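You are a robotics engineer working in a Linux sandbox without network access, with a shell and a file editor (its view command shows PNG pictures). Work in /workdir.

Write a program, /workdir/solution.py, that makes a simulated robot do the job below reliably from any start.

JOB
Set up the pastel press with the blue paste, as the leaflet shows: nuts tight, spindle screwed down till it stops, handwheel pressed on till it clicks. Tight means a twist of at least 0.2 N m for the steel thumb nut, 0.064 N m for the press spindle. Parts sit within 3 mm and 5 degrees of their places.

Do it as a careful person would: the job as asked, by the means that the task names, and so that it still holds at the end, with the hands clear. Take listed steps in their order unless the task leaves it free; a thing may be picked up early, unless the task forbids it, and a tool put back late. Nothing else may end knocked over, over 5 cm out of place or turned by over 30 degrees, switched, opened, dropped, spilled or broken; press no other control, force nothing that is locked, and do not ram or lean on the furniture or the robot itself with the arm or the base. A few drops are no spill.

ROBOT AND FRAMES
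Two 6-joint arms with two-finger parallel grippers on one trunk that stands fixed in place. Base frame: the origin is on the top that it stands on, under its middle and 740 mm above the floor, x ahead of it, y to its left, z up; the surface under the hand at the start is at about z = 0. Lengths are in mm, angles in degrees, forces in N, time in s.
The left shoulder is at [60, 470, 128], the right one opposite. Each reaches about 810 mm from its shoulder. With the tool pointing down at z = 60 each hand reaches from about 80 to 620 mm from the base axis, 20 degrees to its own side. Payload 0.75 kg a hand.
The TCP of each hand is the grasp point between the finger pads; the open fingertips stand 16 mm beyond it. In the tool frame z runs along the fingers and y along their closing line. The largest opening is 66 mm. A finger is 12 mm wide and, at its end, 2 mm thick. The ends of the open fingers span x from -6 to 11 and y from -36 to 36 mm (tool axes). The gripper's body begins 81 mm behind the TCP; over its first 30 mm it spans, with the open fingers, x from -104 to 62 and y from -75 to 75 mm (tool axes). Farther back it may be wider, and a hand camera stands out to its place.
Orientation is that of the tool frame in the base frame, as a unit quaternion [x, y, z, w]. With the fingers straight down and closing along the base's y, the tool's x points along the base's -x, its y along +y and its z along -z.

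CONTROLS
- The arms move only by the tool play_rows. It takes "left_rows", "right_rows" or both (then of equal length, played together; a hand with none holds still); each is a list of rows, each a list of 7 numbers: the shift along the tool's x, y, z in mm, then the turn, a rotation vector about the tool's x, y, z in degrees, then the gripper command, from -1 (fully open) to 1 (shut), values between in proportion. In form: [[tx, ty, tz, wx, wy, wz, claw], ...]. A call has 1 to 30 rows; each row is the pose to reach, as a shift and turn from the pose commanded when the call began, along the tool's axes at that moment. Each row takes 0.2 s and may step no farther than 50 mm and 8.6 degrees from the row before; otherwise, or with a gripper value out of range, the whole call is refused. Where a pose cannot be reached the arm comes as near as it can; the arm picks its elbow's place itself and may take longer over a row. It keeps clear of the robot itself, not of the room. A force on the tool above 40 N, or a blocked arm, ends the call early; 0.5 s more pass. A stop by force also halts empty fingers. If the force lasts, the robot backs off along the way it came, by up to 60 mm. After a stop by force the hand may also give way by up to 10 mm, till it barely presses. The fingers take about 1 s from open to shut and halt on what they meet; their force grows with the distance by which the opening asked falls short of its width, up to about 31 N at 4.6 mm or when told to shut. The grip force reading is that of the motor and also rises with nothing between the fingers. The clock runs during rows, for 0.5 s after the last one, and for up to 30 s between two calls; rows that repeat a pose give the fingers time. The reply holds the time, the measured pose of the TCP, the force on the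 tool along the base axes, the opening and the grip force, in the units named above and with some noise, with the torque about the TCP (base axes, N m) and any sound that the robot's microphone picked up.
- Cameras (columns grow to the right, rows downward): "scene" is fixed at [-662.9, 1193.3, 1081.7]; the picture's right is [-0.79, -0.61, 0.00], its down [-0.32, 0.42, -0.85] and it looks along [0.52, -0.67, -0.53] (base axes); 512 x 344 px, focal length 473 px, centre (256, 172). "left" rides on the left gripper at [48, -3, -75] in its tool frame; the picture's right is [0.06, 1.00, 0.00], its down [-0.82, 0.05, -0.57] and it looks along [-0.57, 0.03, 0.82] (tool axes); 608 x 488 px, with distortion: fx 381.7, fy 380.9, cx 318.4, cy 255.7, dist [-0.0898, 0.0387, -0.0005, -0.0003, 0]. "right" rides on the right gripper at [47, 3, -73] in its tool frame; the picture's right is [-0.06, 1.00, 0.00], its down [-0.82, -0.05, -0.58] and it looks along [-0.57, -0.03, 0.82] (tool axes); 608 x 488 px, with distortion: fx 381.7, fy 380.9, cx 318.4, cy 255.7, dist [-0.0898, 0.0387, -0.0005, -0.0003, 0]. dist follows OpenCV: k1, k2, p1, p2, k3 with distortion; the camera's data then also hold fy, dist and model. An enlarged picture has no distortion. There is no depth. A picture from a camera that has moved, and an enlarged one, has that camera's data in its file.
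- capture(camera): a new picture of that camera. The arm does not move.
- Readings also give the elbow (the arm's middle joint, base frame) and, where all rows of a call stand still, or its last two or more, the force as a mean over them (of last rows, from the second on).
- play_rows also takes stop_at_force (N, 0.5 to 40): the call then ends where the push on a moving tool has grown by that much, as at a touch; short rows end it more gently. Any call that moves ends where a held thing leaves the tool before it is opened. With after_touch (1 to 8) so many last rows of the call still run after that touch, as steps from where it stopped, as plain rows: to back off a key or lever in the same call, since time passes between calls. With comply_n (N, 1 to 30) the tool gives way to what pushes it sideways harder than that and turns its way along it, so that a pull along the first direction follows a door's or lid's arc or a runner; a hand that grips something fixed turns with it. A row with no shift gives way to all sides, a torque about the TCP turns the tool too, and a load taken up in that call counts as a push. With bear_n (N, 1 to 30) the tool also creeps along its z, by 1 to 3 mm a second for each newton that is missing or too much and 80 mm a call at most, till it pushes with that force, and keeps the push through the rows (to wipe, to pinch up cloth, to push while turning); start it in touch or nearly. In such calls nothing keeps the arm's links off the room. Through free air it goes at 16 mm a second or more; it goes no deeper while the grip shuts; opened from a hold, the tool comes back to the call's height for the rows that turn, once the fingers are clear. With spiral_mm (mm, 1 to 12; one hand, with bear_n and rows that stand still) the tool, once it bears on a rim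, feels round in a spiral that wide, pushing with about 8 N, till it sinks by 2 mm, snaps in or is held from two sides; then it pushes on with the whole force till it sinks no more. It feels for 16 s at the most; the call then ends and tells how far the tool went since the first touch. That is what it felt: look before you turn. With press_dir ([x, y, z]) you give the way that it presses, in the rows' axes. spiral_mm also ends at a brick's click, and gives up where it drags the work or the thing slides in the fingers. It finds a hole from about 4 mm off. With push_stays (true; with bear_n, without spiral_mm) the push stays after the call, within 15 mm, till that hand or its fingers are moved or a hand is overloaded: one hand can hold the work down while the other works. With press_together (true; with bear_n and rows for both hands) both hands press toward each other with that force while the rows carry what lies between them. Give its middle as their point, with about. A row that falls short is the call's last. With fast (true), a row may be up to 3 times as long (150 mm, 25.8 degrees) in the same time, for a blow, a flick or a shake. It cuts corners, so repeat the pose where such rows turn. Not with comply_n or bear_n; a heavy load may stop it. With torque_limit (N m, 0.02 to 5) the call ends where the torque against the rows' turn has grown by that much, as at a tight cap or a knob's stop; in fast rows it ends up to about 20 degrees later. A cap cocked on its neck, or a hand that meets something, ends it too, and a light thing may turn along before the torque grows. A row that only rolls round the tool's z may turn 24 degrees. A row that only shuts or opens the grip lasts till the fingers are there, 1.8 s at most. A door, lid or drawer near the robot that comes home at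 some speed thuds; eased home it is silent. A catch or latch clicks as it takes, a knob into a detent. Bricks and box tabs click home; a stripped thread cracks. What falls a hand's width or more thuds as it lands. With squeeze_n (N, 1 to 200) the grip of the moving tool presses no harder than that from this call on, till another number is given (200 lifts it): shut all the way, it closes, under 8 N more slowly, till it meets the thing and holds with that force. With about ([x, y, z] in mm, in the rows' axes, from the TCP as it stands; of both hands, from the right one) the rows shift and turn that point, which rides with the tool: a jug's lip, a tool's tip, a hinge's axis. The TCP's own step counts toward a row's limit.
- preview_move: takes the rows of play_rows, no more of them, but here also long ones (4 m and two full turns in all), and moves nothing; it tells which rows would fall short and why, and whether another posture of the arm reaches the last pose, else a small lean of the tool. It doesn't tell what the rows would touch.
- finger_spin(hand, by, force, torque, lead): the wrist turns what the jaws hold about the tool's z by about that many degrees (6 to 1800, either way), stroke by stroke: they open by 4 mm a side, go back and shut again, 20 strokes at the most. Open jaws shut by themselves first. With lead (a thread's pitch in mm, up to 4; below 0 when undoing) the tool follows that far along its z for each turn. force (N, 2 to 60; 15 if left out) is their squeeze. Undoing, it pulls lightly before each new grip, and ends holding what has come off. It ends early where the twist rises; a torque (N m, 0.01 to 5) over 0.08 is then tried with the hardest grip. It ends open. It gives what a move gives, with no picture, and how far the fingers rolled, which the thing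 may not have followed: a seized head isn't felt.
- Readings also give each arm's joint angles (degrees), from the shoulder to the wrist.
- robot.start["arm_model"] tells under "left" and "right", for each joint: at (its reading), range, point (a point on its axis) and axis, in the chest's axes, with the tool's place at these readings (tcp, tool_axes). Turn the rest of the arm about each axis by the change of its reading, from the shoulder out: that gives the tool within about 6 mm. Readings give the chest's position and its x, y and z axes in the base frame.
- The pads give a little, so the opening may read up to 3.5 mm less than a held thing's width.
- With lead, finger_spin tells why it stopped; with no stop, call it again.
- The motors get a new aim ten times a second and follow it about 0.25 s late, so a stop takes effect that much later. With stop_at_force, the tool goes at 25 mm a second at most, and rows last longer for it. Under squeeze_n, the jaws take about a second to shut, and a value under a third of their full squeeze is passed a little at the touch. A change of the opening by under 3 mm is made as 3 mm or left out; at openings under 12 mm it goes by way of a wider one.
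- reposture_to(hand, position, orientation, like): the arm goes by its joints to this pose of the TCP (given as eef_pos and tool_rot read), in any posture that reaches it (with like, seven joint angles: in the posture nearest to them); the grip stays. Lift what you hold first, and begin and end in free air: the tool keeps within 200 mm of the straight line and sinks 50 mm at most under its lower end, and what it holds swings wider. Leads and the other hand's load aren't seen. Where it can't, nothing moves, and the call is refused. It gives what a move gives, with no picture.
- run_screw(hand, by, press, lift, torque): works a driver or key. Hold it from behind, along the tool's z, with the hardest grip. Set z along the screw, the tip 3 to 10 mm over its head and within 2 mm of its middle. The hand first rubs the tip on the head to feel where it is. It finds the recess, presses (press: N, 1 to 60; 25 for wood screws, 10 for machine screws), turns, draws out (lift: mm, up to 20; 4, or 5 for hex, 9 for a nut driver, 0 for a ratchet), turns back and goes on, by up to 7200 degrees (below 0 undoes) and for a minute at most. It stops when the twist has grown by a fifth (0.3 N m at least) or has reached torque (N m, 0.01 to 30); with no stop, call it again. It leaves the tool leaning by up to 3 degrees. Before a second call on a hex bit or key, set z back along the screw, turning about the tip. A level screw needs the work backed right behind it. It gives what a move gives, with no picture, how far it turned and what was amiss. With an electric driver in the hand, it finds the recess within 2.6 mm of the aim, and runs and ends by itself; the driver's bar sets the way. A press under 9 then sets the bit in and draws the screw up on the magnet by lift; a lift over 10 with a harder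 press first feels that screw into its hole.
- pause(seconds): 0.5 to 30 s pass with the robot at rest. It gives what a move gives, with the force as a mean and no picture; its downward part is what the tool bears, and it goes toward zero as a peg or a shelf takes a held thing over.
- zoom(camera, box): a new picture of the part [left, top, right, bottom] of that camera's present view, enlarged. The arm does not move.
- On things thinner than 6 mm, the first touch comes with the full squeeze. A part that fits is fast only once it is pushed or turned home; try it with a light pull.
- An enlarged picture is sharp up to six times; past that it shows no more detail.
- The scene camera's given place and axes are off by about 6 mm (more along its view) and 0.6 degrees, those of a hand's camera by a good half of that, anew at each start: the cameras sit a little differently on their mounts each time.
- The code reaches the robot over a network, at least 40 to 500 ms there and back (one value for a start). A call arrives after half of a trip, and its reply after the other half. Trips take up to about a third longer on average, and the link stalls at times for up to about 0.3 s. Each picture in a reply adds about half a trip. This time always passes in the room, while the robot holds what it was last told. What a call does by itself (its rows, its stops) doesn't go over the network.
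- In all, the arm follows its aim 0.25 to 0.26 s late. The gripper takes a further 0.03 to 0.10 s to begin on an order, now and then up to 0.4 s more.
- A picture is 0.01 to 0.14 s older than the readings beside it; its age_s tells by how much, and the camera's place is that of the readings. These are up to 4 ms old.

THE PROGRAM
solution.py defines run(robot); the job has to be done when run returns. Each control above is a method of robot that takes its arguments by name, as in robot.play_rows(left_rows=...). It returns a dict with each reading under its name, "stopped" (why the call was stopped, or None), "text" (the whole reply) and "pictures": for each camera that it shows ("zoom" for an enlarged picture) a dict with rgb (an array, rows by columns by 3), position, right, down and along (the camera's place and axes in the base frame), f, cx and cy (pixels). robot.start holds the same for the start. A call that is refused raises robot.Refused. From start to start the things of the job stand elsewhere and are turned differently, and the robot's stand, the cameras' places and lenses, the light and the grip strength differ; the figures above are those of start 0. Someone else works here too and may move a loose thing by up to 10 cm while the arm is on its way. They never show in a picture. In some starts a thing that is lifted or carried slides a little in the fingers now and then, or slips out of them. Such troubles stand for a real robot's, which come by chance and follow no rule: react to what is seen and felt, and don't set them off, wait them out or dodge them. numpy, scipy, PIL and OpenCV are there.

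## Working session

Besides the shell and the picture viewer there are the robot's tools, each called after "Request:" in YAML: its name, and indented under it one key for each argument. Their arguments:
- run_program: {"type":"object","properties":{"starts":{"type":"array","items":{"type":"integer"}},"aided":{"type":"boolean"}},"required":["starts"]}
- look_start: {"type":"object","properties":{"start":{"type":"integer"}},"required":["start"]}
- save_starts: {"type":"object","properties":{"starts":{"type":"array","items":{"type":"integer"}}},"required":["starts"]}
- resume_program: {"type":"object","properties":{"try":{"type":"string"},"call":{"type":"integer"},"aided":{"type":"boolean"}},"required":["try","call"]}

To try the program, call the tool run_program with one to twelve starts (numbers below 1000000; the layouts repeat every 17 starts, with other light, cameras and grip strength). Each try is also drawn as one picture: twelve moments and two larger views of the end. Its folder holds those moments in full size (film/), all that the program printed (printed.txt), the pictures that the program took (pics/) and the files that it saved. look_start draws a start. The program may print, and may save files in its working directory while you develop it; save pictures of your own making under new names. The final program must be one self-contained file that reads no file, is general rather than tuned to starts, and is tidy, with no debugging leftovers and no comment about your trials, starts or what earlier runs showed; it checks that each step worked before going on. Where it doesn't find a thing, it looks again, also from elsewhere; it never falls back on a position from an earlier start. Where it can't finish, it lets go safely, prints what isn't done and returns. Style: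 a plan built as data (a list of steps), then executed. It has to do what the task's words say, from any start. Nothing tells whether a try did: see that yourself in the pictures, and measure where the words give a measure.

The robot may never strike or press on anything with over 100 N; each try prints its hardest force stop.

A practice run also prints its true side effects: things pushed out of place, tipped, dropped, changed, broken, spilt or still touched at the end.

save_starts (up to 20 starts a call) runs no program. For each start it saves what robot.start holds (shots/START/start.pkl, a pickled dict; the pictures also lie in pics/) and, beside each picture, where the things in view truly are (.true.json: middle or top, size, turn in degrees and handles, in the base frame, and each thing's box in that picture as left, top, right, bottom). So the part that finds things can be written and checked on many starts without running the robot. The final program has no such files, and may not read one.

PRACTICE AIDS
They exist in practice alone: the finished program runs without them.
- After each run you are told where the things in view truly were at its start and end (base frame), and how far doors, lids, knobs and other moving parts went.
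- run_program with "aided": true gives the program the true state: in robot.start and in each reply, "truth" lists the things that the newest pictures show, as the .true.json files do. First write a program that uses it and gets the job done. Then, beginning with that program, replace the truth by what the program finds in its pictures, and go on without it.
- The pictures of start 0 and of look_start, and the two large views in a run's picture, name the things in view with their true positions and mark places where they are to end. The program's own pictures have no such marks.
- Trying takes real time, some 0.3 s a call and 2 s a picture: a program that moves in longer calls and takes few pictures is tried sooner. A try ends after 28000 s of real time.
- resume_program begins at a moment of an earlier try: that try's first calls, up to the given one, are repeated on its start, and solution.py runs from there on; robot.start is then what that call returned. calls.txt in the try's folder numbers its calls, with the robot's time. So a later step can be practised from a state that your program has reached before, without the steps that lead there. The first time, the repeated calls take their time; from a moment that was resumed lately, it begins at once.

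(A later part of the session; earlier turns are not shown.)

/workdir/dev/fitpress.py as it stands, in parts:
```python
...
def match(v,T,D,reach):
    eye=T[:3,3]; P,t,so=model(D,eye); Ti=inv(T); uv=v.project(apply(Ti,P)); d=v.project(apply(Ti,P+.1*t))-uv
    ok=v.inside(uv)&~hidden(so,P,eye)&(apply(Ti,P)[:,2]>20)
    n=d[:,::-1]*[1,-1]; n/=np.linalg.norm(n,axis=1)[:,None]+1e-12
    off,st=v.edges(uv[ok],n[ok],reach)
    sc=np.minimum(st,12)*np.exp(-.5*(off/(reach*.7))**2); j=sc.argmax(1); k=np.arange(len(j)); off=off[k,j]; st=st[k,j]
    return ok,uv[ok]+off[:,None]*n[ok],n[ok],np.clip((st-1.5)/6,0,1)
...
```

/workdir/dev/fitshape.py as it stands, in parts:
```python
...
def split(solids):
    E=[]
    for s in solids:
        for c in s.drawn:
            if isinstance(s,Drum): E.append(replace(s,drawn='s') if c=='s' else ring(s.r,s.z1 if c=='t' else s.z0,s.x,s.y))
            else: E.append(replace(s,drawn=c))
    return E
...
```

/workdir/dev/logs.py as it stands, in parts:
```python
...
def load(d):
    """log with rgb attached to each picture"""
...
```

Request:
run_program:
  starts: [48,65,82,58,75,53,70,87,50,67,68,51]
  aided: true

```text
start 48: the program ran to its end; ended at 249 s after 119 calls; force stops 0; side effects: none; picture: runs/039_start48/film.png
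truly, at the start (base frame, mm): catch tray middle [293.0, 88.0, 8.0], turned 80.0 degrees; brass die middle [183.0, 30.0, 16.0], turned 151.0 degrees; steel barrel middle [402.0, 318.0, 35.0], turned -8.0 degrees; blue paste slug middle [421.0, 167.0, 23.0], turned -92.0 degrees; white piston middle [288.0, 233.0, 16.0], turned -126.0 degrees; red yoke middle [546.0, -136.0, 11.0], turned 115.0 degrees; steel thumb nut middle [444.0, -284.0, 8.0], turned 178.0 degrees; press spindle middle [184.0, -102.0, 37.0], turned -157.0 degrees; black handwheel middle [433.0, -421.0, 9.0], turned -143.0 degrees; press leaflet middle [596.0, 322.0, 133.0], turned -89.0 degrees
truly, at the end (base frame, mm): catch tray middle [335.0, -99.0, 16.0], turned 89.0 degrees; steel barrel middle [402.0, 318.0, 35.0], turned -8.0 degrees; blue paste slug middle [421.0, 167.0, 23.0], turned -92.0 degrees; white piston middle [288.0, 233.0, 16.0], turned -126.0 degrees; red yoke middle [546.0, -136.0, 11.0], turned 115.0 degrees; steel thumb nut middle [587.0, -328.0, 8.0], turned 39.0 degrees; steel thumb nut middle [444.0, -284.0, 8.0], turned 178.0 degrees; press spindle middle [184.0, -102.0, 37.0], turned -157.0 degrees; black handwheel middle [433.0, -421.0, 9.0], turned -143.0 degrees; press leaflet middle [596.0, 322.0, 133.0], turned -89.0 degrees

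start 65: the program ran to its end; ended at 256 s after 115 calls; force stops 0; side effects: none; picture: runs/039_start65/film.png
truly, at the start (base frame, mm): catch tray middle [293.0, 88.0, 8.0], turned 80.0 degrees; brass die middle [183.0, 30.0, 16.0], turned 151.0 degrees; steel barrel middle [402.0, 318.0, 35.0], turned -8.0 degrees; blue paste slug middle [421.0, 167.0, 23.0], turned -92.0 degrees; white piston middle [288.0, 233.0, 16.0], turned -126.0 degrees; red yoke middle [546.0, -136.0, 11.0], turned 115.0 degrees; steel thumb nut middle [587.0, -328.0, 8.0], turned 39.0 degrees; steel thumb nut middle [444.0, -284.0, 8.0], turned 178.0 degrees; press spindle middle [184.0, -102.0, 37.0], turned -157.0 degrees; black handwheel middle [433.0, -421.0, 9.0], turned -143.0 degrees; press leaflet middle [596.0, 322.0, 133.0], turned -89.0 degrees
truly, at the end (base frame, mm): catch tray middle [335.0, -99.0, 16.0], turned 90.0 degrees; brass die middle [183.0, 30.0, 16.0], turned 151.0 degrees; blue paste slug middle [421.0, 167.0, 23.0], turned -92.0 degrees; white piston middle [288.0, 233.0, 16.0], turned -126.0 degrees; red yoke middle [546.0, -136.0, 11.0], turned 115.0 degrees; steel thumb nut middle [587.0, -328.0, 8.0], turned 39.0 degrees; steel thumb nut middle [444.0, -284.0, 8.0], turned 178.0 degrees; press spindle middle [184.0, -102.0, 37.0], turned -157.0 degrees; black handwheel middle [433.0, -421.0, 9.0], turned -143.0 degrees; press leaflet middle [596.0, 322.0, 133.0], turned -89.0 degrees

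start 82: the program ran to its end; ended at 363 s after 152 calls; force stops 0; side effects: none; picture: runs/039_start82/film.png
truly, at the start (base frame, mm): catch tray middle [293.0, 88.0, 8.0], turned 80.0 degrees; brass die middle [183.0, 30.0, 16.0], turned 151.0 degrees; steel barrel middle [402.0, 318.0, 35.0], turned -8.0 degrees; blue paste slug middle [421.0, 167.0, 23.0], turned -92.0 degrees; white piston middle [288.0, 233.0, 16.0], turned -126.0 degrees; red yoke middle [546.0, -135.0, 11.0], turned 115.0 degrees; steel thumb nut middle [588.0, -327.0, 8.0], turned 39.0 degrees; steel thumb nut middle [445.0, -284.0, 8.0], turned 178.0 degrees; press spindle middle [184.0, -102.0, 37.0], turned -157.0 degrees; black handwheel middle [433.0, -420.0, 9.0], turned -143.0 degrees; press leaflet middle [596.0, 322.0, 133.0], turned -89.0 degrees
truly, at the end (base frame, mm): catch tray middle [335.0, -100.0, 16.0], turned 90.0 degrees; brass die middle [183.0, 30.0, 16.0], turned 151.0 degrees; steel barrel middle [402.0, 318.0, 35.0], turned -8.0 degrees; blue paste slug middle [421.0, 167.0, 23.0], turned -92.0 degrees; white piston middle [288.0, 233.0, 16.0], turned -126.0 degrees; red yoke middle [546.0, -135.0, 11.0], turned 115.0 degrees; steel thumb nut middle [588.0, -327.0, 8.0], turned 39.0 degrees; steel thumb nut middle [445.0, -284.0, 8.0], turned 178.0 degrees; press spindle middle [184.0, -102.0, 37.0], turned -157.0 degrees; black handwheel middle [433.0, -420.0, 9.0], turned -143.0 degrees; press leaflet middle [596.0, 322.0, 133.0], turned -89.0 degrees
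While trying to slide the catch tray under the bridge: the tray is not where it was.

start 58: the program ran to its end; ended at 287 s after 117 calls; force stops 0; side effects: none; picture: runs/039_start58/film.png
truly, at the start (base frame, mm): catch tray middle [202.0, -9.0, 8.0], turned -105.0 degrees; brass die middle [404.0, -70.0, 16.0], turned -30.0 degrees; steel barrel middle [315.0, 85.0, 35.0], turned 138.0 degrees; blue paste slug middle [199.0, 174.0, 23.0], turned 64.0 degrees; white piston middle [372.0, 248.0, 16.0], turned 111.0 degrees; red yoke middle [300.0, -455.0, 11.0], turned -164.0 degrees; steel thumb nut middle [38.0, -322.0, 8.0], turned -171.0 degrees; steel thumb nut middle [107.0, -182.0, 8.0], turned 165.0 degrees; press spindle middle [357.0, -326.0, 37.0], turned -11.0 degrees; black handwheel middle [287.0, -312.0, 9.0], turned 64.0 degrees; press leaflet middle [540.0, 202.0, 133.0], turned -86.0 degrees
truly, at the end (base frame, mm): catch tray middle [235.0, -148.0, 16.0], turned -90.0 degrees; steel barrel middle [315.0, 85.0, 35.0], turned 138.0 degrees; blue paste slug middle [199.0, 174.0, 23.0], turned 64.0 degrees; white piston middle [372.0, 248.0, 16.0], turned 111.0 degrees; red yoke middle [300.0, -455.0, 11.0], turned -164.0 degrees; steel thumb nut middle [38.0, -322.0, 8.0], turned -171.0 degrees; steel thumb nut middle [107.0, -182.0, 8.0], turned 165.0 degrees; press spindle middle [357.0, -326.0, 37.0], turned -11.0 degrees; black handwheel middle [287.0, -312.0, 9.0], turned 64.0 degrees; yellow paste tub middle [600.0, -530.0, 40.0], turned -81.0 degrees; press leaflet middle [540.0, 202.0, 133.0], turned -86.0 degrees; green paste tub middle [588.0, -645.0, 40.0], turned -95.0 degrees

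start 75: the program ran to its end; ended at 255 s after 114 calls; force stops 0; side effects: none; picture: runs/039_start75/film.png
truly, at the start (base frame, mm): catch tray middle [202.0, -9.0, 8.0], turned -105.0 degrees; brass die middle [404.0, -70.0, 16.0], turned -30.0 degrees; steel barrel middle [315.0, 85.0, 35.0], turned 138.0 degrees; blue paste slug middle [199.0, 174.0, 23.0], turned 64.0 degrees; white piston middle [372.0, 248.0, 16.0], turned 111.0 degrees; red yoke middle [300.0, -455.0, 11.0], turned -164.0 degrees; steel thumb nut middle [38.0, -322.0, 8.0], turned -171.0 degrees; steel thumb nut middle [107.0, -182.0, 8.0], turned 165.0 degrees; press spindle middle [357.0, -326.0, 37.0], turned -11.0 degrees; black handwheel middle [287.0, -312.0, 9.0], turned 64.0 degrees; press leaflet middle [540.0, 202.0, 133.0], turned -86.0 degrees; yellow paste tub middle [600.0, -530.0, 40.0], turned -81.0 degrees
truly, at the end (base frame, mm): catch tray middle [234.0, -149.0, 16.0], turned -91.0 degrees; brass die middle [404.0, -70.0, 16.0], turned -30.0 degrees; steel barrel middle [315.0, 85.0, 35.0], turned 138.0 degrees; blue paste slug middle [199.0, 174.0, 23.0], turned 64.0 degrees; white piston middle [372.0, 248.0, 16.0], turned 111.0 degrees; red yoke middle [300.0, -455.0, 11.0], turned -164.0 degrees; steel thumb nut middle [38.0, -322.0, 8.0], turned -171.0 degrees; steel thumb nut middle [107.0, -182.0, 8.0], turned 165.0 degrees; press spindle middle [357.0, -326.0, 37.0], turned -11.0 degrees; black handwheel middle [287.0, -312.0, 9.0], turned 64.0 degrees; yellow paste tub middle [600.0, -530.0, 40.0], turned -81.0 degrees; press leaflet middle [540.0, 202.0, 133.0], turned -86.0 degrees

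start 53: the program ran to its end; ended at 300 s after 117 calls; force stops 0; side effects: none; picture: runs/039_start53/film.png
truly, at the start (base frame, mm): catch tray middle [360.0, 322.0, 8.0], turned -30.0 degrees; brass die middle [466.0, 108.0, 16.0], turned -26.0 degrees; steel barrel middle [227.0, 0.0, 35.0], turned -22.0 degrees; blue paste slug middle [452.0, -136.0, 23.0], turned -88.0 degrees; white piston middle [361.0, 123.0, 16.0], turned 162.0 degrees; red yoke middle [246.0, -367.0, 11.0], turned 146.0 degrees; steel thumb nut middle [276.0, -233.0, 8.0], turned -107.0 degrees; steel thumb nut middle [482.0, -278.0, 8.0], turned -170.0 degrees; press spindle middle [329.0, -241.0, 37.0], turned 157.0 degrees; black handwheel middle [62.0, -180.0, 9.0], turned 124.0 degrees; press leaflet middle [627.0, 181.0, 133.0], turned -86.0 degrees
truly, at the end (base frame, mm): catch tray middle [335.0, -99.0, 16.0], turned 90.0 degrees; brass die middle [466.0, 108.0, 16.0], turned -26.0 degrees; steel barrel middle [227.0, 0.0, 35.0], turned -22.0 degrees; blue paste slug middle [452.0, -136.0, 23.0], turned -88.0 degrees; white piston middle [361.0, 123.0, 16.0], turned 162.0 degrees; red yoke middle [246.0, -367.0, 11.0], turned 146.0 degrees; steel thumb nut middle [276.0, -233.0, 8.0], turned -107.0 degrees; steel thumb nut middle [482.0, -278.0, 8.0], turned -170.0 degrees; press spindle middle [329.0, -241.0, 37.0], turned 157.0 degrees; black handwheel middle [62.0, -180.0, 9.0], turned 124.0 degrees

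start 70: the program ran to its end; ended at 281 s after 116 calls; force stops 0; side effects: none; picture: runs/039_start70/film.png
truly, at the start (base frame, mm): catch tray middle [359.0, 322.0, 8.0], turned -30.0 degrees; brass die middle [466.0, 108.0, 16.0], turned -26.0 degrees; steel barrel middle [227.0, 0.0, 35.0], turned -22.0 degrees; blue paste slug middle [452.0, -136.0, 23.0], turned -88.0 degrees; white piston middle [361.0, 123.0, 16.0], turned 162.0 degrees; red yoke middle [246.0, -367.0, 11.0], turned 146.0 degrees; steel thumb nut middle [276.0, -233.0, 8.0], turned -107.0 degrees; steel thumb nut middle [482.0, -278.0, 8.0], turned -170.0 degrees; press spindle middle [329.0, -241.0, 37.0], turned 157.0 degrees; black handwheel middle [62.0, -180.0, 9.0], turned 124.0 degrees; press leaflet middle [627.0, 181.0, 133.0], turned -86.0 degrees
truly, at the end (base frame, mm): catch tray middle [335.0, -99.0, 16.0], turned 90.0 degrees; brass die middle [466.0, 108.0, 16.0], turned -26.0 degrees; steel barrel middle [227.0, 0.0, 35.0], turned -22.0 degrees; blue paste slug middle [452.0, -136.0, 23.0], turned -88.0 degrees; white piston middle [361.0, 123.0, 16.0], turned 162.0 degrees; red yoke middle [246.0, -367.0, 11.0], turned 146.0 degrees; steel thumb nut middle [276.0, -233.0, 8.0], turned -107.0 degrees; press spindle middle [329.0, -241.0, 37.0], turned 157.0 degrees; black handwheel middle [62.0, -180.0, 9.0], turned 124.0 degrees

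start 87: the program ran to its end; ended at 282 s after 120 calls; force stops 0; side effects: none; picture: runs/039_start87/film.png
truly, at the start (base frame, mm): catch tray middle [360.0, 322.0, 8.0], turned -30.0 degrees; brass die middle [466.0, 108.0, 16.0], turned -26.0 degrees; steel barrel middle [227.0, 0.0, 35.0], turned -22.0 degrees; blue paste slug middle [452.0, -136.0, 23.0], turned -88.0 degrees; white piston middle [361.0, 123.0, 16.0], turned 162.0 degrees; red yoke middle [246.0, -367.0, 11.0], turned 146.0 degrees; steel thumb nut middle [276.0, -233.0, 8.0], turned -107.0 degrees; steel thumb nut middle [482.0, -278.0, 8.0], turned -170.0 degrees; press spindle middle [329.0, -241.0, 37.0], turned 157.0 degrees; black handwheel middle [62.0, -180.0, 9.0], turned 124.0 degrees; press leaflet middle [627.0, 181.0, 133.0], turned -86.0 degrees
truly, at the end (base frame, mm): catch tray middle [335.0, -99.0, 16.0], turned 89.0 degrees; brass die middle [466.0, 108.0, 16.0], turned -26.0 degrees; steel barrel middle [227.0, 0.0, 35.0], turned -22.0 degrees; blue paste slug middle [452.0, -136.0, 23.0], turned -88.0 degrees; white piston middle [361.0, 123.0, 16.0], turned 162.0 degrees; red yoke middle [246.0, -367.0, 11.0], turned 146.0 degrees; steel thumb nut middle [276.0, -233.0, 8.0], turned -107.0 degrees; steel thumb nut middle [482.0, -278.0, 8.0], turned -170.0 degrees; press spindle middle [329.0, -241.0, 37.0], turned 157.0 degrees; black handwheel middle [62.0, -180.0, 9.0], turned 124.0 degrees

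start 50: the program ran to its end; ended at 296 s after 122 calls; force stops 0; side effects: none; picture: runs/039_start50/film.png
truly, at the start (base frame, mm): catch tray middle [110.0, 149.0, 8.0], turned 108.0 degrees; brass die middle [196.0, 389.0, 16.0], turned 56.0 degrees; steel barrel middle [481.0, -12.0, 35.0], turned -40.0 degrees; blue paste slug middle [286.0, 271.0, 23.0], turned -12.0 degrees; white piston middle [390.0, 334.0, 16.0], turned 162.0 degrees; red yoke middle [110.0, -117.0, 11.0], turned -1.0 degrees; steel thumb nut middle [310.0, -193.0, 8.0], turned -117.0 degrees; steel thumb nut middle [479.0, -179.0, 8.0], turned -75.0 degrees; press spindle middle [496.0, -132.0, 37.0], turned 174.0 degrees; black handwheel middle [93.0, -335.0, 9.0], turned -125.0 degrees; press leaflet middle [529.0, 359.0, 133.0], turned -90.0 degrees
truly, at the end (base frame, mm): catch tray middle [285.0, -51.0, 16.0], turned 90.0 degrees; brass die middle [196.0, 389.0, 16.0], turned 56.0 degrees; steel barrel middle [481.0, -12.0, 35.0], turned -40.0 degrees; blue paste slug middle [286.0, 271.0, 23.0], turned -12.0 degrees; white piston middle [390.0, 334.0, 16.0], turned 162.0 degrees; red yoke middle [110.0, -117.0, 11.0], turned -1.0 degrees; steel thumb nut middle [310.0, -193.0, 8.0], turned -117.0 degrees; steel thumb nut middle [479.0, -179.0, 8.0], turned -75.0 degrees; press spindle middle [496.0, -132.0, 37.0], turned 174.0 degrees; black handwheel middle [93.0, -335.0, 9.0], turned -125.0 degrees; press leaflet middle [529.0, 359.0, 133.0], turned -90.0 degrees

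start 67: the program ran to its end; ended at 337 s after 134 calls; force stops 0; side effects: none; picture: runs/039_start67/film.png
truly, at the start (base frame, mm): catch tray middle [110.0, 149.0, 8.0], turned 108.0 degrees; brass die middle [196.0, 389.0, 16.0], turned 56.0 degrees; steel barrel middle [481.0, -12.0, 35.0], turned -40.0 degrees; blue paste slug middle [286.0, 271.0, 23.0], turned -12.0 degrees; white piston middle [390.0, 334.0, 16.0], turned 162.0 degrees; red yoke middle [110.0, -117.0, 11.0], turned -1.0 degrees; steel thumb nut middle [310.0, -193.0, 8.0], turned -117.0 degrees; steel thumb nut middle [479.0, -179.0, 8.0], turned -75.0 degrees; press spindle middle [496.0, -132.0, 37.0], turned 174.0 degrees; black handwheel middle [93.0, -335.0, 9.0], turned -125.0 degrees; press leaflet middle [529.0, 359.0, 133.0], turned -90.0 degrees
truly, at the end (base frame, mm): catch tray middle [285.0, -51.0, 16.0], turned -89.0 degrees; brass die middle [196.0, 389.0, 16.0], turned 56.0 degrees; steel barrel middle [481.0, -12.0, 35.0], turned -40.0 degrees; blue paste slug middle [286.0, 271.0, 23.0], turned -12.0 degrees; white piston middle [390.0, 334.0, 16.0], turned 162.0 degrees; red yoke middle [110.0, -117.0, 11.0], turned -1.0 degrees; steel thumb nut middle [310.0, -193.0, 8.0], turned -117.0 degrees; steel thumb nut middle [479.0, -179.0, 8.0], turned -75.0 degrees; press spindle middle [496.0, -132.0, 37.0], turned 174.0 degrees; black handwheel middle [93.0, -335.0, 9.0], turned -125.0 degrees; press leaflet middle [529.0, 359.0, 133.0], turned -90.0 degrees

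start 68: the program ran to its end; ended at 267 s after 118 calls; force stops 0; side effects: none; picture: runs/039_start68/film.png
truly, at the start (base frame, mm): catch tray middle [188.0, 314.0, 8.0], turned 79.0 degrees; brass die middle [184.0, 103.0, 16.0], turned -112.0 degrees; steel barrel middle [279.0, 412.0, 35.0], turned 102.0 degrees; blue paste slug middle [280.0, 66.0, 23.0], turned 157.0 degrees; white piston middle [340.0, -91.0, 16.0], turned 156.0 degrees; red yoke middle [230.0, -422.0, 11.0], turned -2.0 degrees; steel thumb nut middle [258.0, -247.0, 8.0], turned -92.0 degrees; steel thumb nut middle [454.0, -313.0, 8.0], turned 108.0 degrees; press spindle middle [30.0, -256.0, 37.0], turned 87.0 degrees; black handwheel middle [273.0, -543.0, 9.0], turned -156.0 degrees; press leaflet middle [509.0, 95.0, 133.0], turned -96.0 degrees
truly, at the end (base frame, mm): catch tray middle [235.0, -99.0, 16.0], turned -90.0 degrees; brass die middle [184.0, 103.0, 16.0], turned -112.0 degrees; steel barrel middle [279.0, 412.0, 35.0], turned 102.0 degrees; blue paste slug middle [280.0, 66.0, 23.0], turned 157.0 degrees; white piston middle [340.0, -91.0, 16.0], turned 156.0 degrees; red yoke middle [230.0, -422.0, 11.0], turned -2.0 degrees; steel thumb nut middle [258.0, -247.0, 8.0], turned -92.0 degrees; steel thumb nut middle [454.0, -313.0, 8.0], turned 108.0 degrees; press spindle middle [30.0, -256.0, 37.0], turned 87.0 degrees; black handwheel middle [273.0, -543.0, 9.0], turned -156.0 degrees; yellow paste tub middle [600.0, -480.0, 40.0], turned -81.0 degrees; green paste tub middle [588.0, -595.0, 40.0], turned -95.0 degrees

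start 51: the program ran to its end; ended at 300 s after 118 calls; force stops 0; side effects: none; picture: runs/039_start51/film.png
truly, at the start (base frame, mm): catch tray middle [188.0, 314.0, 8.0], turned 79.0 degrees; brass die middle [184.0, 103.0, 16.0], turned -112.0 degrees; steel barrel middle [279.0, 412.0, 35.0], turned 102.0 degrees; blue paste slug middle [280.0, 66.0, 23.0], turned 157.0 degrees; white piston middle [340.0, -91.0, 16.0], turned 156.0 degrees; red yoke middle [230.0, -422.0, 11.0], turned -2.0 degrees; steel thumb nut middle [258.0, -247.0, 8.0], turned -92.0 degrees; press spindle middle [30.0, -256.0, 37.0], turned 87.0 degrees; press leaflet middle [509.0, 95.0, 133.0], turned -96.0 degrees
truly, at the end (base frame, mm): catch tray middle [235.0, -99.0, 16.0], turned -90.0 degrees; brass die middle [184.0, 103.0, 16.0], turned -112.0 degrees; steel barrel middle [279.0, 412.0, 35.0], turned 102.0 degrees; blue paste slug middle [280.0, 66.0, 23.0], turned 157.0 degrees; white piston middle [340.0, -91.0, 16.0], turned 156.0 degrees; red yoke middle [230.0, -422.0, 11.0], turned -2.0 degrees; steel thumb nut middle [258.0, -247.0, 8.0], turned -92.0 degrees; steel thumb nut middle [454.0, -313.0, 8.0], turned 108.0 degrees; press spindle middle [30.0, -256.0, 37.0], turned 87.0 degrees; black handwheel middle [273.0, -543.0, 9.0], turned -156.0 degrees; yellow paste tub middle [600.0, -480.0, 40.0], turned -81.0 degrees; green paste tub middle [588.0, -595.0, 40.0], turned -95.0 degrees
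```

```bash
cd /workdir; for d in runs/039_*; do echo "== $d"; grep -E "way in|GRIP|slid |NOT IN|lowered|TROUBLE|RELAY" $d/log.txt | sed 's/  */ /g' | cut -c1-90 | tr '\n' '|'; echo; done
```

```text
== runs/039_start48
[67] way in 44 None|[67] GRIP tray right cost 52.12 lean 20.0 [294.24 85.39 0. ]|[85] slid [-0.92 0.23 6.16] [ 2.3 3.8 -0.9]|[90] lowered (0, 0) [ 0.88 1.77 -1.03]|[96] GRIP tray right cost 41.0 lean 0.0 [ 289.15 -102.09 8. ]|
== runs/039_start50
[66] way in 0 None|[66] GRIP tray left cost 6.35 lean 0.0 [107.57 151.13 0. ]|[88] slid [0.42 0.38 7.48] [-2.6 6.2 -0.5]|[91] lowered (0, 0) [ 2.62 -1.31 0.05]|[97] GRIP tray left cost 44.92 lean 0.0 [240.84 -48.13 8. ]|
== runs/039_start51
[66] way in 0 None|[66] GRIP tray left cost 27.86 lean 20.0 [188.95 314.38 0. ]|[87] slid [-0.18 -0.71 6.71] [-1.6 6.1 -0.3]|[90] lowered (0, 0) [ 2.43 -2.45 -0.11]|[98] GRIP tray right cost 41.67 lean 0.0 [ 192.61 -100.49 8. ]|
== runs/039_start53
[68] way in 0 None|[68] GRIP tray left cost 50.93 lean 32.0 [359.11 321.79 0. ]|[86] slid [-0.24 -0.31 6.38] [-1.3 5.7 -1.1]|[87] lowered (0, 0) [ 0.84 -0.27 0.32]|[96] GRIP tray right cost 41.58 lean 0.0 [ 289.31 -101.91 8. ]|
== runs/039_start58
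[66] way in 44 None|[66] GRIP tray right cost 38.16 lean 20.0 [198.23 -10.49 0. ]|[85] slid [-0.47 -1.44 5.49] [0. 1.5 1.8]|[86] lowered (0, 0) [-0.38 -1.59 -0.13]|[95] GRIP tray right cost 43.09 lean 0.0 [ 186. -152.71 8. ]|
== runs/039_start65
[67] way in 44 None|[67] GRIP tray right cost 51.97 lean 20.0 [294.82 85.04 0. ]|[85] slid [-1.55 0.29 6.65] [ 1.6 5. -0.8]|[89] lowered (0, 0) [-0.23 1.8 -0.03]|[95] GRIP tray right cost 40.99 lean 0.0 [ 288.91 -100.99 8. ]|
== runs/039_start67
[66] way in 0 None|[66] GRIP tray left cost 6.37 lean 0.0 [108.18 151.2 0. ]|[93] slid [-16.56 -1.36 6.19] [-11.3 13.3 1.8]|[93] NOT IN (0, 0) [-16.97 -0.99 6.16]|[102] slid [-0.41 0.15 4.88] [-2.2 7.2 -0.5]|[104] lowered (0, 0) [ 1.78 -0.4 0.67]|[112] GRIP tray left cost 47.83 lean 0.0 [237.15 -48.78 8. ]|
== runs/039_start68
[67] way in 0 None|[67] GRIP tray left cost 28.62 lean 20.0 [188.49 314.15 0. ]|[86] slid [-0.63 -0.61 7.08] [-1.2 7.5 -0.6]|[89] lowered (0, 0) [ 1.77 -1.73 0.48]|[97] GRIP tray right cost 41.7 lean 0.0 [ 192.37 -100.61 8. ]|
== runs/039_start70
[66] way in 0 None|[66] GRIP tray left cost 49.57 lean 32.0 [358.69 322.08 0. ]|[84] slid [-0.19 -0.56 7.74] [-2.9 9.4 0. ]|[87] lowered (0, 0) [ 1.77 -1.36 0.18]|[95] GRIP tray right cost 42.11 lean 0.0 [ 289.52 -101. 8. ]|
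== runs/039_start75
[66] way in 44 None|[66] GRIP tray right cost 36.85 lean 20.0 [198.92 -9.85 0. ]|[84] slid [-0.53 0.68 7.93] [1.1 0.2 0.7]|[85] lowered (0, 0) [-0.74 0.87 0.55]|[91] GRIP tray right cost 42.58 lean 0.0 [ 184.29 -149.57 8. ]|
== runs/039_start82
[66] way in 44 None|[66] GRIP tray right cost 54.01 lean 20.0 [294.1 86.03 0. ]|[71] TROUBLE the tray is not where it was|[82] way in 44 None|[82] GRIP tray right cost 43.89 lean 20.0 [355.94 44.83 -0.22]|[119] slid [-1.13 0.55 6.24] [ 3.4 4.9 -1.8]|[125] lowered (0, 0) [-0.26 1.32 0.57]|[131] GRIP tray right cost 41.02 lean 0.0 [ 285.67 -100.99 8. ]|
== runs/039_start87
[67] way in 0 None|[67] GRIP tray left cost 49.99 lean 32.0 [359.13 322.46 0. ]|[86] slid [0.55 0.64 7.91] [-1.5 7.2 -1.1]|[89] lowered (0, 0) [ 1.87 -1.11 0.37]|[98] GRIP tray right cost 42.03 lean 0.0 [ 290.91 -101.56 8. ]|
```

```bash
cd /workdir && cat > tools/audit.py <<'E'
import glob,re,numpy as np,pickle,sys
np.set_printoptions(precision=0,suppress=True,linewidth=200)
for f in sorted(glob.glob('/workdir/runs/%s*/log.txt'%sys.argv[1])):
    try: L=pickle.load(open(f[:-3]+'pkl','rb'))
    except Exception: continue
    if L[0][2]['clock']>1: continue
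    act={}; last={}
    for l in open(f):
        m=re.match(r'\[(\d+)\]\s+(\S+)(.*)',l)
        if not m: continue
        n=int(m[1]); last.setdefault(n,m[2])
        if m[2]=='ACTION': act[n]=' '.join(m[3].split()[:2])
    cur='survey'; out=[]; seen={}
    for n,(name,kw,r) in enumerate(L):
        if name=='play_rows':
            s='left' if 'left_rows' in kw else 'right'; F=np.array(r[s+'_force'])
            if (np.linalg.norm(F)>float(sys.argv[2]) or F[2]>10) and not cur.startswith(('press_home','screw')): out.append('%d %s %s %s'%(n,cur,last.get(n,''),F))
        for t in r.get('truth',[]):
            c=np.array(t['centre']); k=t['name']; S=seen.setdefault(k,[])
            if S and min(np.linalg.norm(c-x) for x in S)>2.5 and k.split()[-1] not in cur and not (k.endswith('nut') and len(S)==1): out.append('%d MOVED %s during %s by %d'%(n,k,cur,min(np.linalg.norm(c-x) for x in S)))
            if not S or min(np.linalg.norm(c-x) for x in S)>2.5: S.append(c)
        cur=act.get(n,cur)
    print(f.split('/')[-2],' | '.join(re.sub(' +',' ',o) for o in out[:9]))
E
python3 tools/audit.py '03[1246]' 17; python3 tools/audit.py 039 17
```

```text
031_start13 
031_start15 
031_start16 
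031_start17 580 MOVED press spindle during press_home handwheel by 3
031_start20 
031_start23 81 deliver tray settle [-0. 3. 15.] | 82 deliver tray settle [ 0. 1. 18.]
031_start27 
031_start29 
031_start6 
031_start7 
031_start8 
031_start9 589 MOVED press spindle during press_home handwheel by 3
032_start0 77 MOVED press spindle during survey by 44 | 78 MOVED press spindle during survey by 88 | 79 MOVED press spindle during survey by 129 | 96 MOVED black handwheel during survey by 82 | 121 MOVED white piston during survey by 43 | 122 MOVED white piston during survey by 119 | 123 MOVED white piston during survey by 106 | 149 MOVED steel barrel during survey by 46 | 150 MOVED steel barrel during survey by 56
032_start1 76 MOVED black handwheel during survey by 44 | 77 MOVED black handwheel during survey by 91 | 78 MOVED black handwheel during survey by 144 | 104 MOVED catch tray during survey by 47 | 105 MOVED catch tray during survey by 94 | 106 MOVED catch tray during survey by 64 | 130 MOVED press spindle during survey by 43 | 131 MOVED press spindle during survey by 133 | 132 MOVED press spindle during survey by 230
032_start10 78 MOVED steel thumb nut during survey by 46 | 79 MOVED steel thumb nut during survey by 67 | 80 MOVED steel thumb nut during survey by 79 | 96 MOVED black handwheel during survey by 86 | 120 MOVED steel thumb nut during survey by 44 | 121 MOVED steel thumb nut during survey by 33 | 122 MOVED steel thumb nut during survey by 62 | 145 MOVED press spindle during survey by 44 | 146 MOVED press spindle during survey by 66
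032_start12 78 MOVED steel barrel during survey by 42 | 79 MOVED steel barrel during survey by 81 | 80 MOVED steel barrel during survey by 94 | 106 MOVED black handwheel during survey by 47 | 107 MOVED black handwheel during survey by 114 | 108 MOVED black handwheel during survey by 98 | 132 MOVED press spindle during survey by 46 | 133 MOVED press spindle during survey by 56 | 134 MOVED press spindle during survey by 57
032_start13 77 MOVED steel thumb nut during survey by 46 | 78 MOVED steel thumb nut during survey by 120 | 79 MOVED steel thumb nut during survey by 99 | 102 MOVED press spindle during survey by 44 | 103 MOVED press spindle during survey by 93 | 104 MOVED press spindle during survey by 79 | 128 MOVED black handwheel during survey by 48 | 129 MOVED black handwheel during survey by 110 | 130 MOVED black handwheel during survey by 132
032_start14 79 MOVED press spindle during survey by 44 | 80 MOVED press spindle during survey by 99 | 81 MOVED press spindle during survey by 141 | 106 MOVED black handwheel during survey by 45 | 107 MOVED black handwheel during survey by 88 | 108 MOVED black handwheel during survey by 85 | 132 MOVED catch tray during survey by 44 | 133 MOVED catch tray during survey by 120 | 134 MOVED catch tray during survey by 91
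032_start16 77 MOVED brass die during survey by 45 | 78 MOVED brass die during survey by 75 | 79 MOVED brass die during survey by 28 | 98 MOVED press spindle during survey by 45 | 99 MOVED press spindle during survey by 121 | 100 MOVED press spindle during survey by 177 | 125 MOVED red yoke during survey by 44 | 126 MOVED red yoke during survey by 141 | 127 MOVED red yoke during survey by 37
032_start2 78 MOVED steel barrel during survey by 37 | 79 MOVED steel barrel during survey by 138 | 80 MOVED steel barrel during survey by 111 | 104 MOVED black handwheel during survey by 45 | 105 MOVED black handwheel during survey by 161 | 106 MOVED black handwheel during survey by 150 | 134 MOVED press spindle during survey by 43
032_start3 76 MOVED black handwheel during survey by 46 | 77 MOVED black handwheel during survey by 95 | 78 MOVED black handwheel during survey by 228 | 79 MOVED black handwheel during survey by 880
032_start4 69 MOVED black handwheel during survey by 65 | 95 MOVED steel barrel during survey by 44 | 96 MOVED steel barrel during survey by 86 | 97 MOVED steel barrel during survey by 88 | 121 MOVED catch tray during survey by 46 | 122 MOVED catch tray during survey by 97 | 123 MOVED catch tray during survey by 41 | 148 MOVED steel thumb nut during survey by 47 | 149 MOVED steel thumb nut during survey by 104
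032_start5 76 MOVED black handwheel during survey by 46 | 77 MOVED black handwheel during survey by 103 | 78 MOVED black handwheel during survey by 132 | 79 MOVED black handwheel during survey by 44 | 103 MOVED steel barrel during survey by 42 | 104 MOVED steel barrel during survey by 89 | 105 MOVED steel barrel during survey by 40 | 105 MOVED steel thumb nut during survey by 15 | 131 MOVED catch tray during survey by 46
032_start9 77 MOVED press spindle during survey by 46 | 78 MOVED press spindle during survey by 66 | 79 MOVED press spindle during survey by 35 | 104 MOVED black handwheel during survey by 48 | 105 MOVED black handwheel during survey by 80 | 106 MOVED black handwheel during survey by 32 | 129 MOVED steel thumb nut during survey by 5 | 158 MOVED steel barrel during survey by 41 | 159 MOVED steel barrel during survey by 78
034_start34 610 MOVED press spindle during press_home handwheel by 3
034_start35 
034_start36 119 MOVED steel barrel during deliver die by 97 | 634 MOVED press spindle during press_home handwheel by 3
034_start37 
034_start38 505 deliver spindle lower [-1. -0. 10.]
034_start39 
034_start40 
034_start41 305 deliver yoke lower [-0. 1. 12.] | 655 MOVED press spindle during press_home handwheel by 3
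034_start42 
034_start43 85 deliver tray lower [ 1. -2. 11.]
034_start44 
034_start45 461 deliver nut lower [-1. 1. 11.]
036_start48 81 deliver tray settle [ 0. 0. 16.] | 81 MOVED press spindle during deliver tray by 8 | 82 deliver tray settle [ 1. -1. 30.] | 83 deliver tray settle [-1. -2. 34.] | 84 deliver tray settle [-0. -4. 34.] | 84 MOVED press spindle during deliver tray by 4 | 85 deliver tray settle [-6. -4. 24.] | 85 MOVED press spindle during deliver tray by 38 | 86 deliver tray settle [-2. -1. 12.]
036_start49 
036_start50 
036_start51 
036_start53 92 deliver tray lower [-13. 22. 1.] | 93 deliver tray lower [-14. 18. 3.] | 95 deliver tray lower [-13. 14. 4.] | 630 MOVED press spindle during deliver handwheel by 3
039_start48 
039_start50 115 slide_home tray slide [-10. 16. 3.]
039_start51 
039_start53 
039_start58 
039_start65 
039_start67 93 deliver tray slid [-11. 13. 2.]
039_start68 
039_start70 
039_start75 
039_start82 
039_start87 
```

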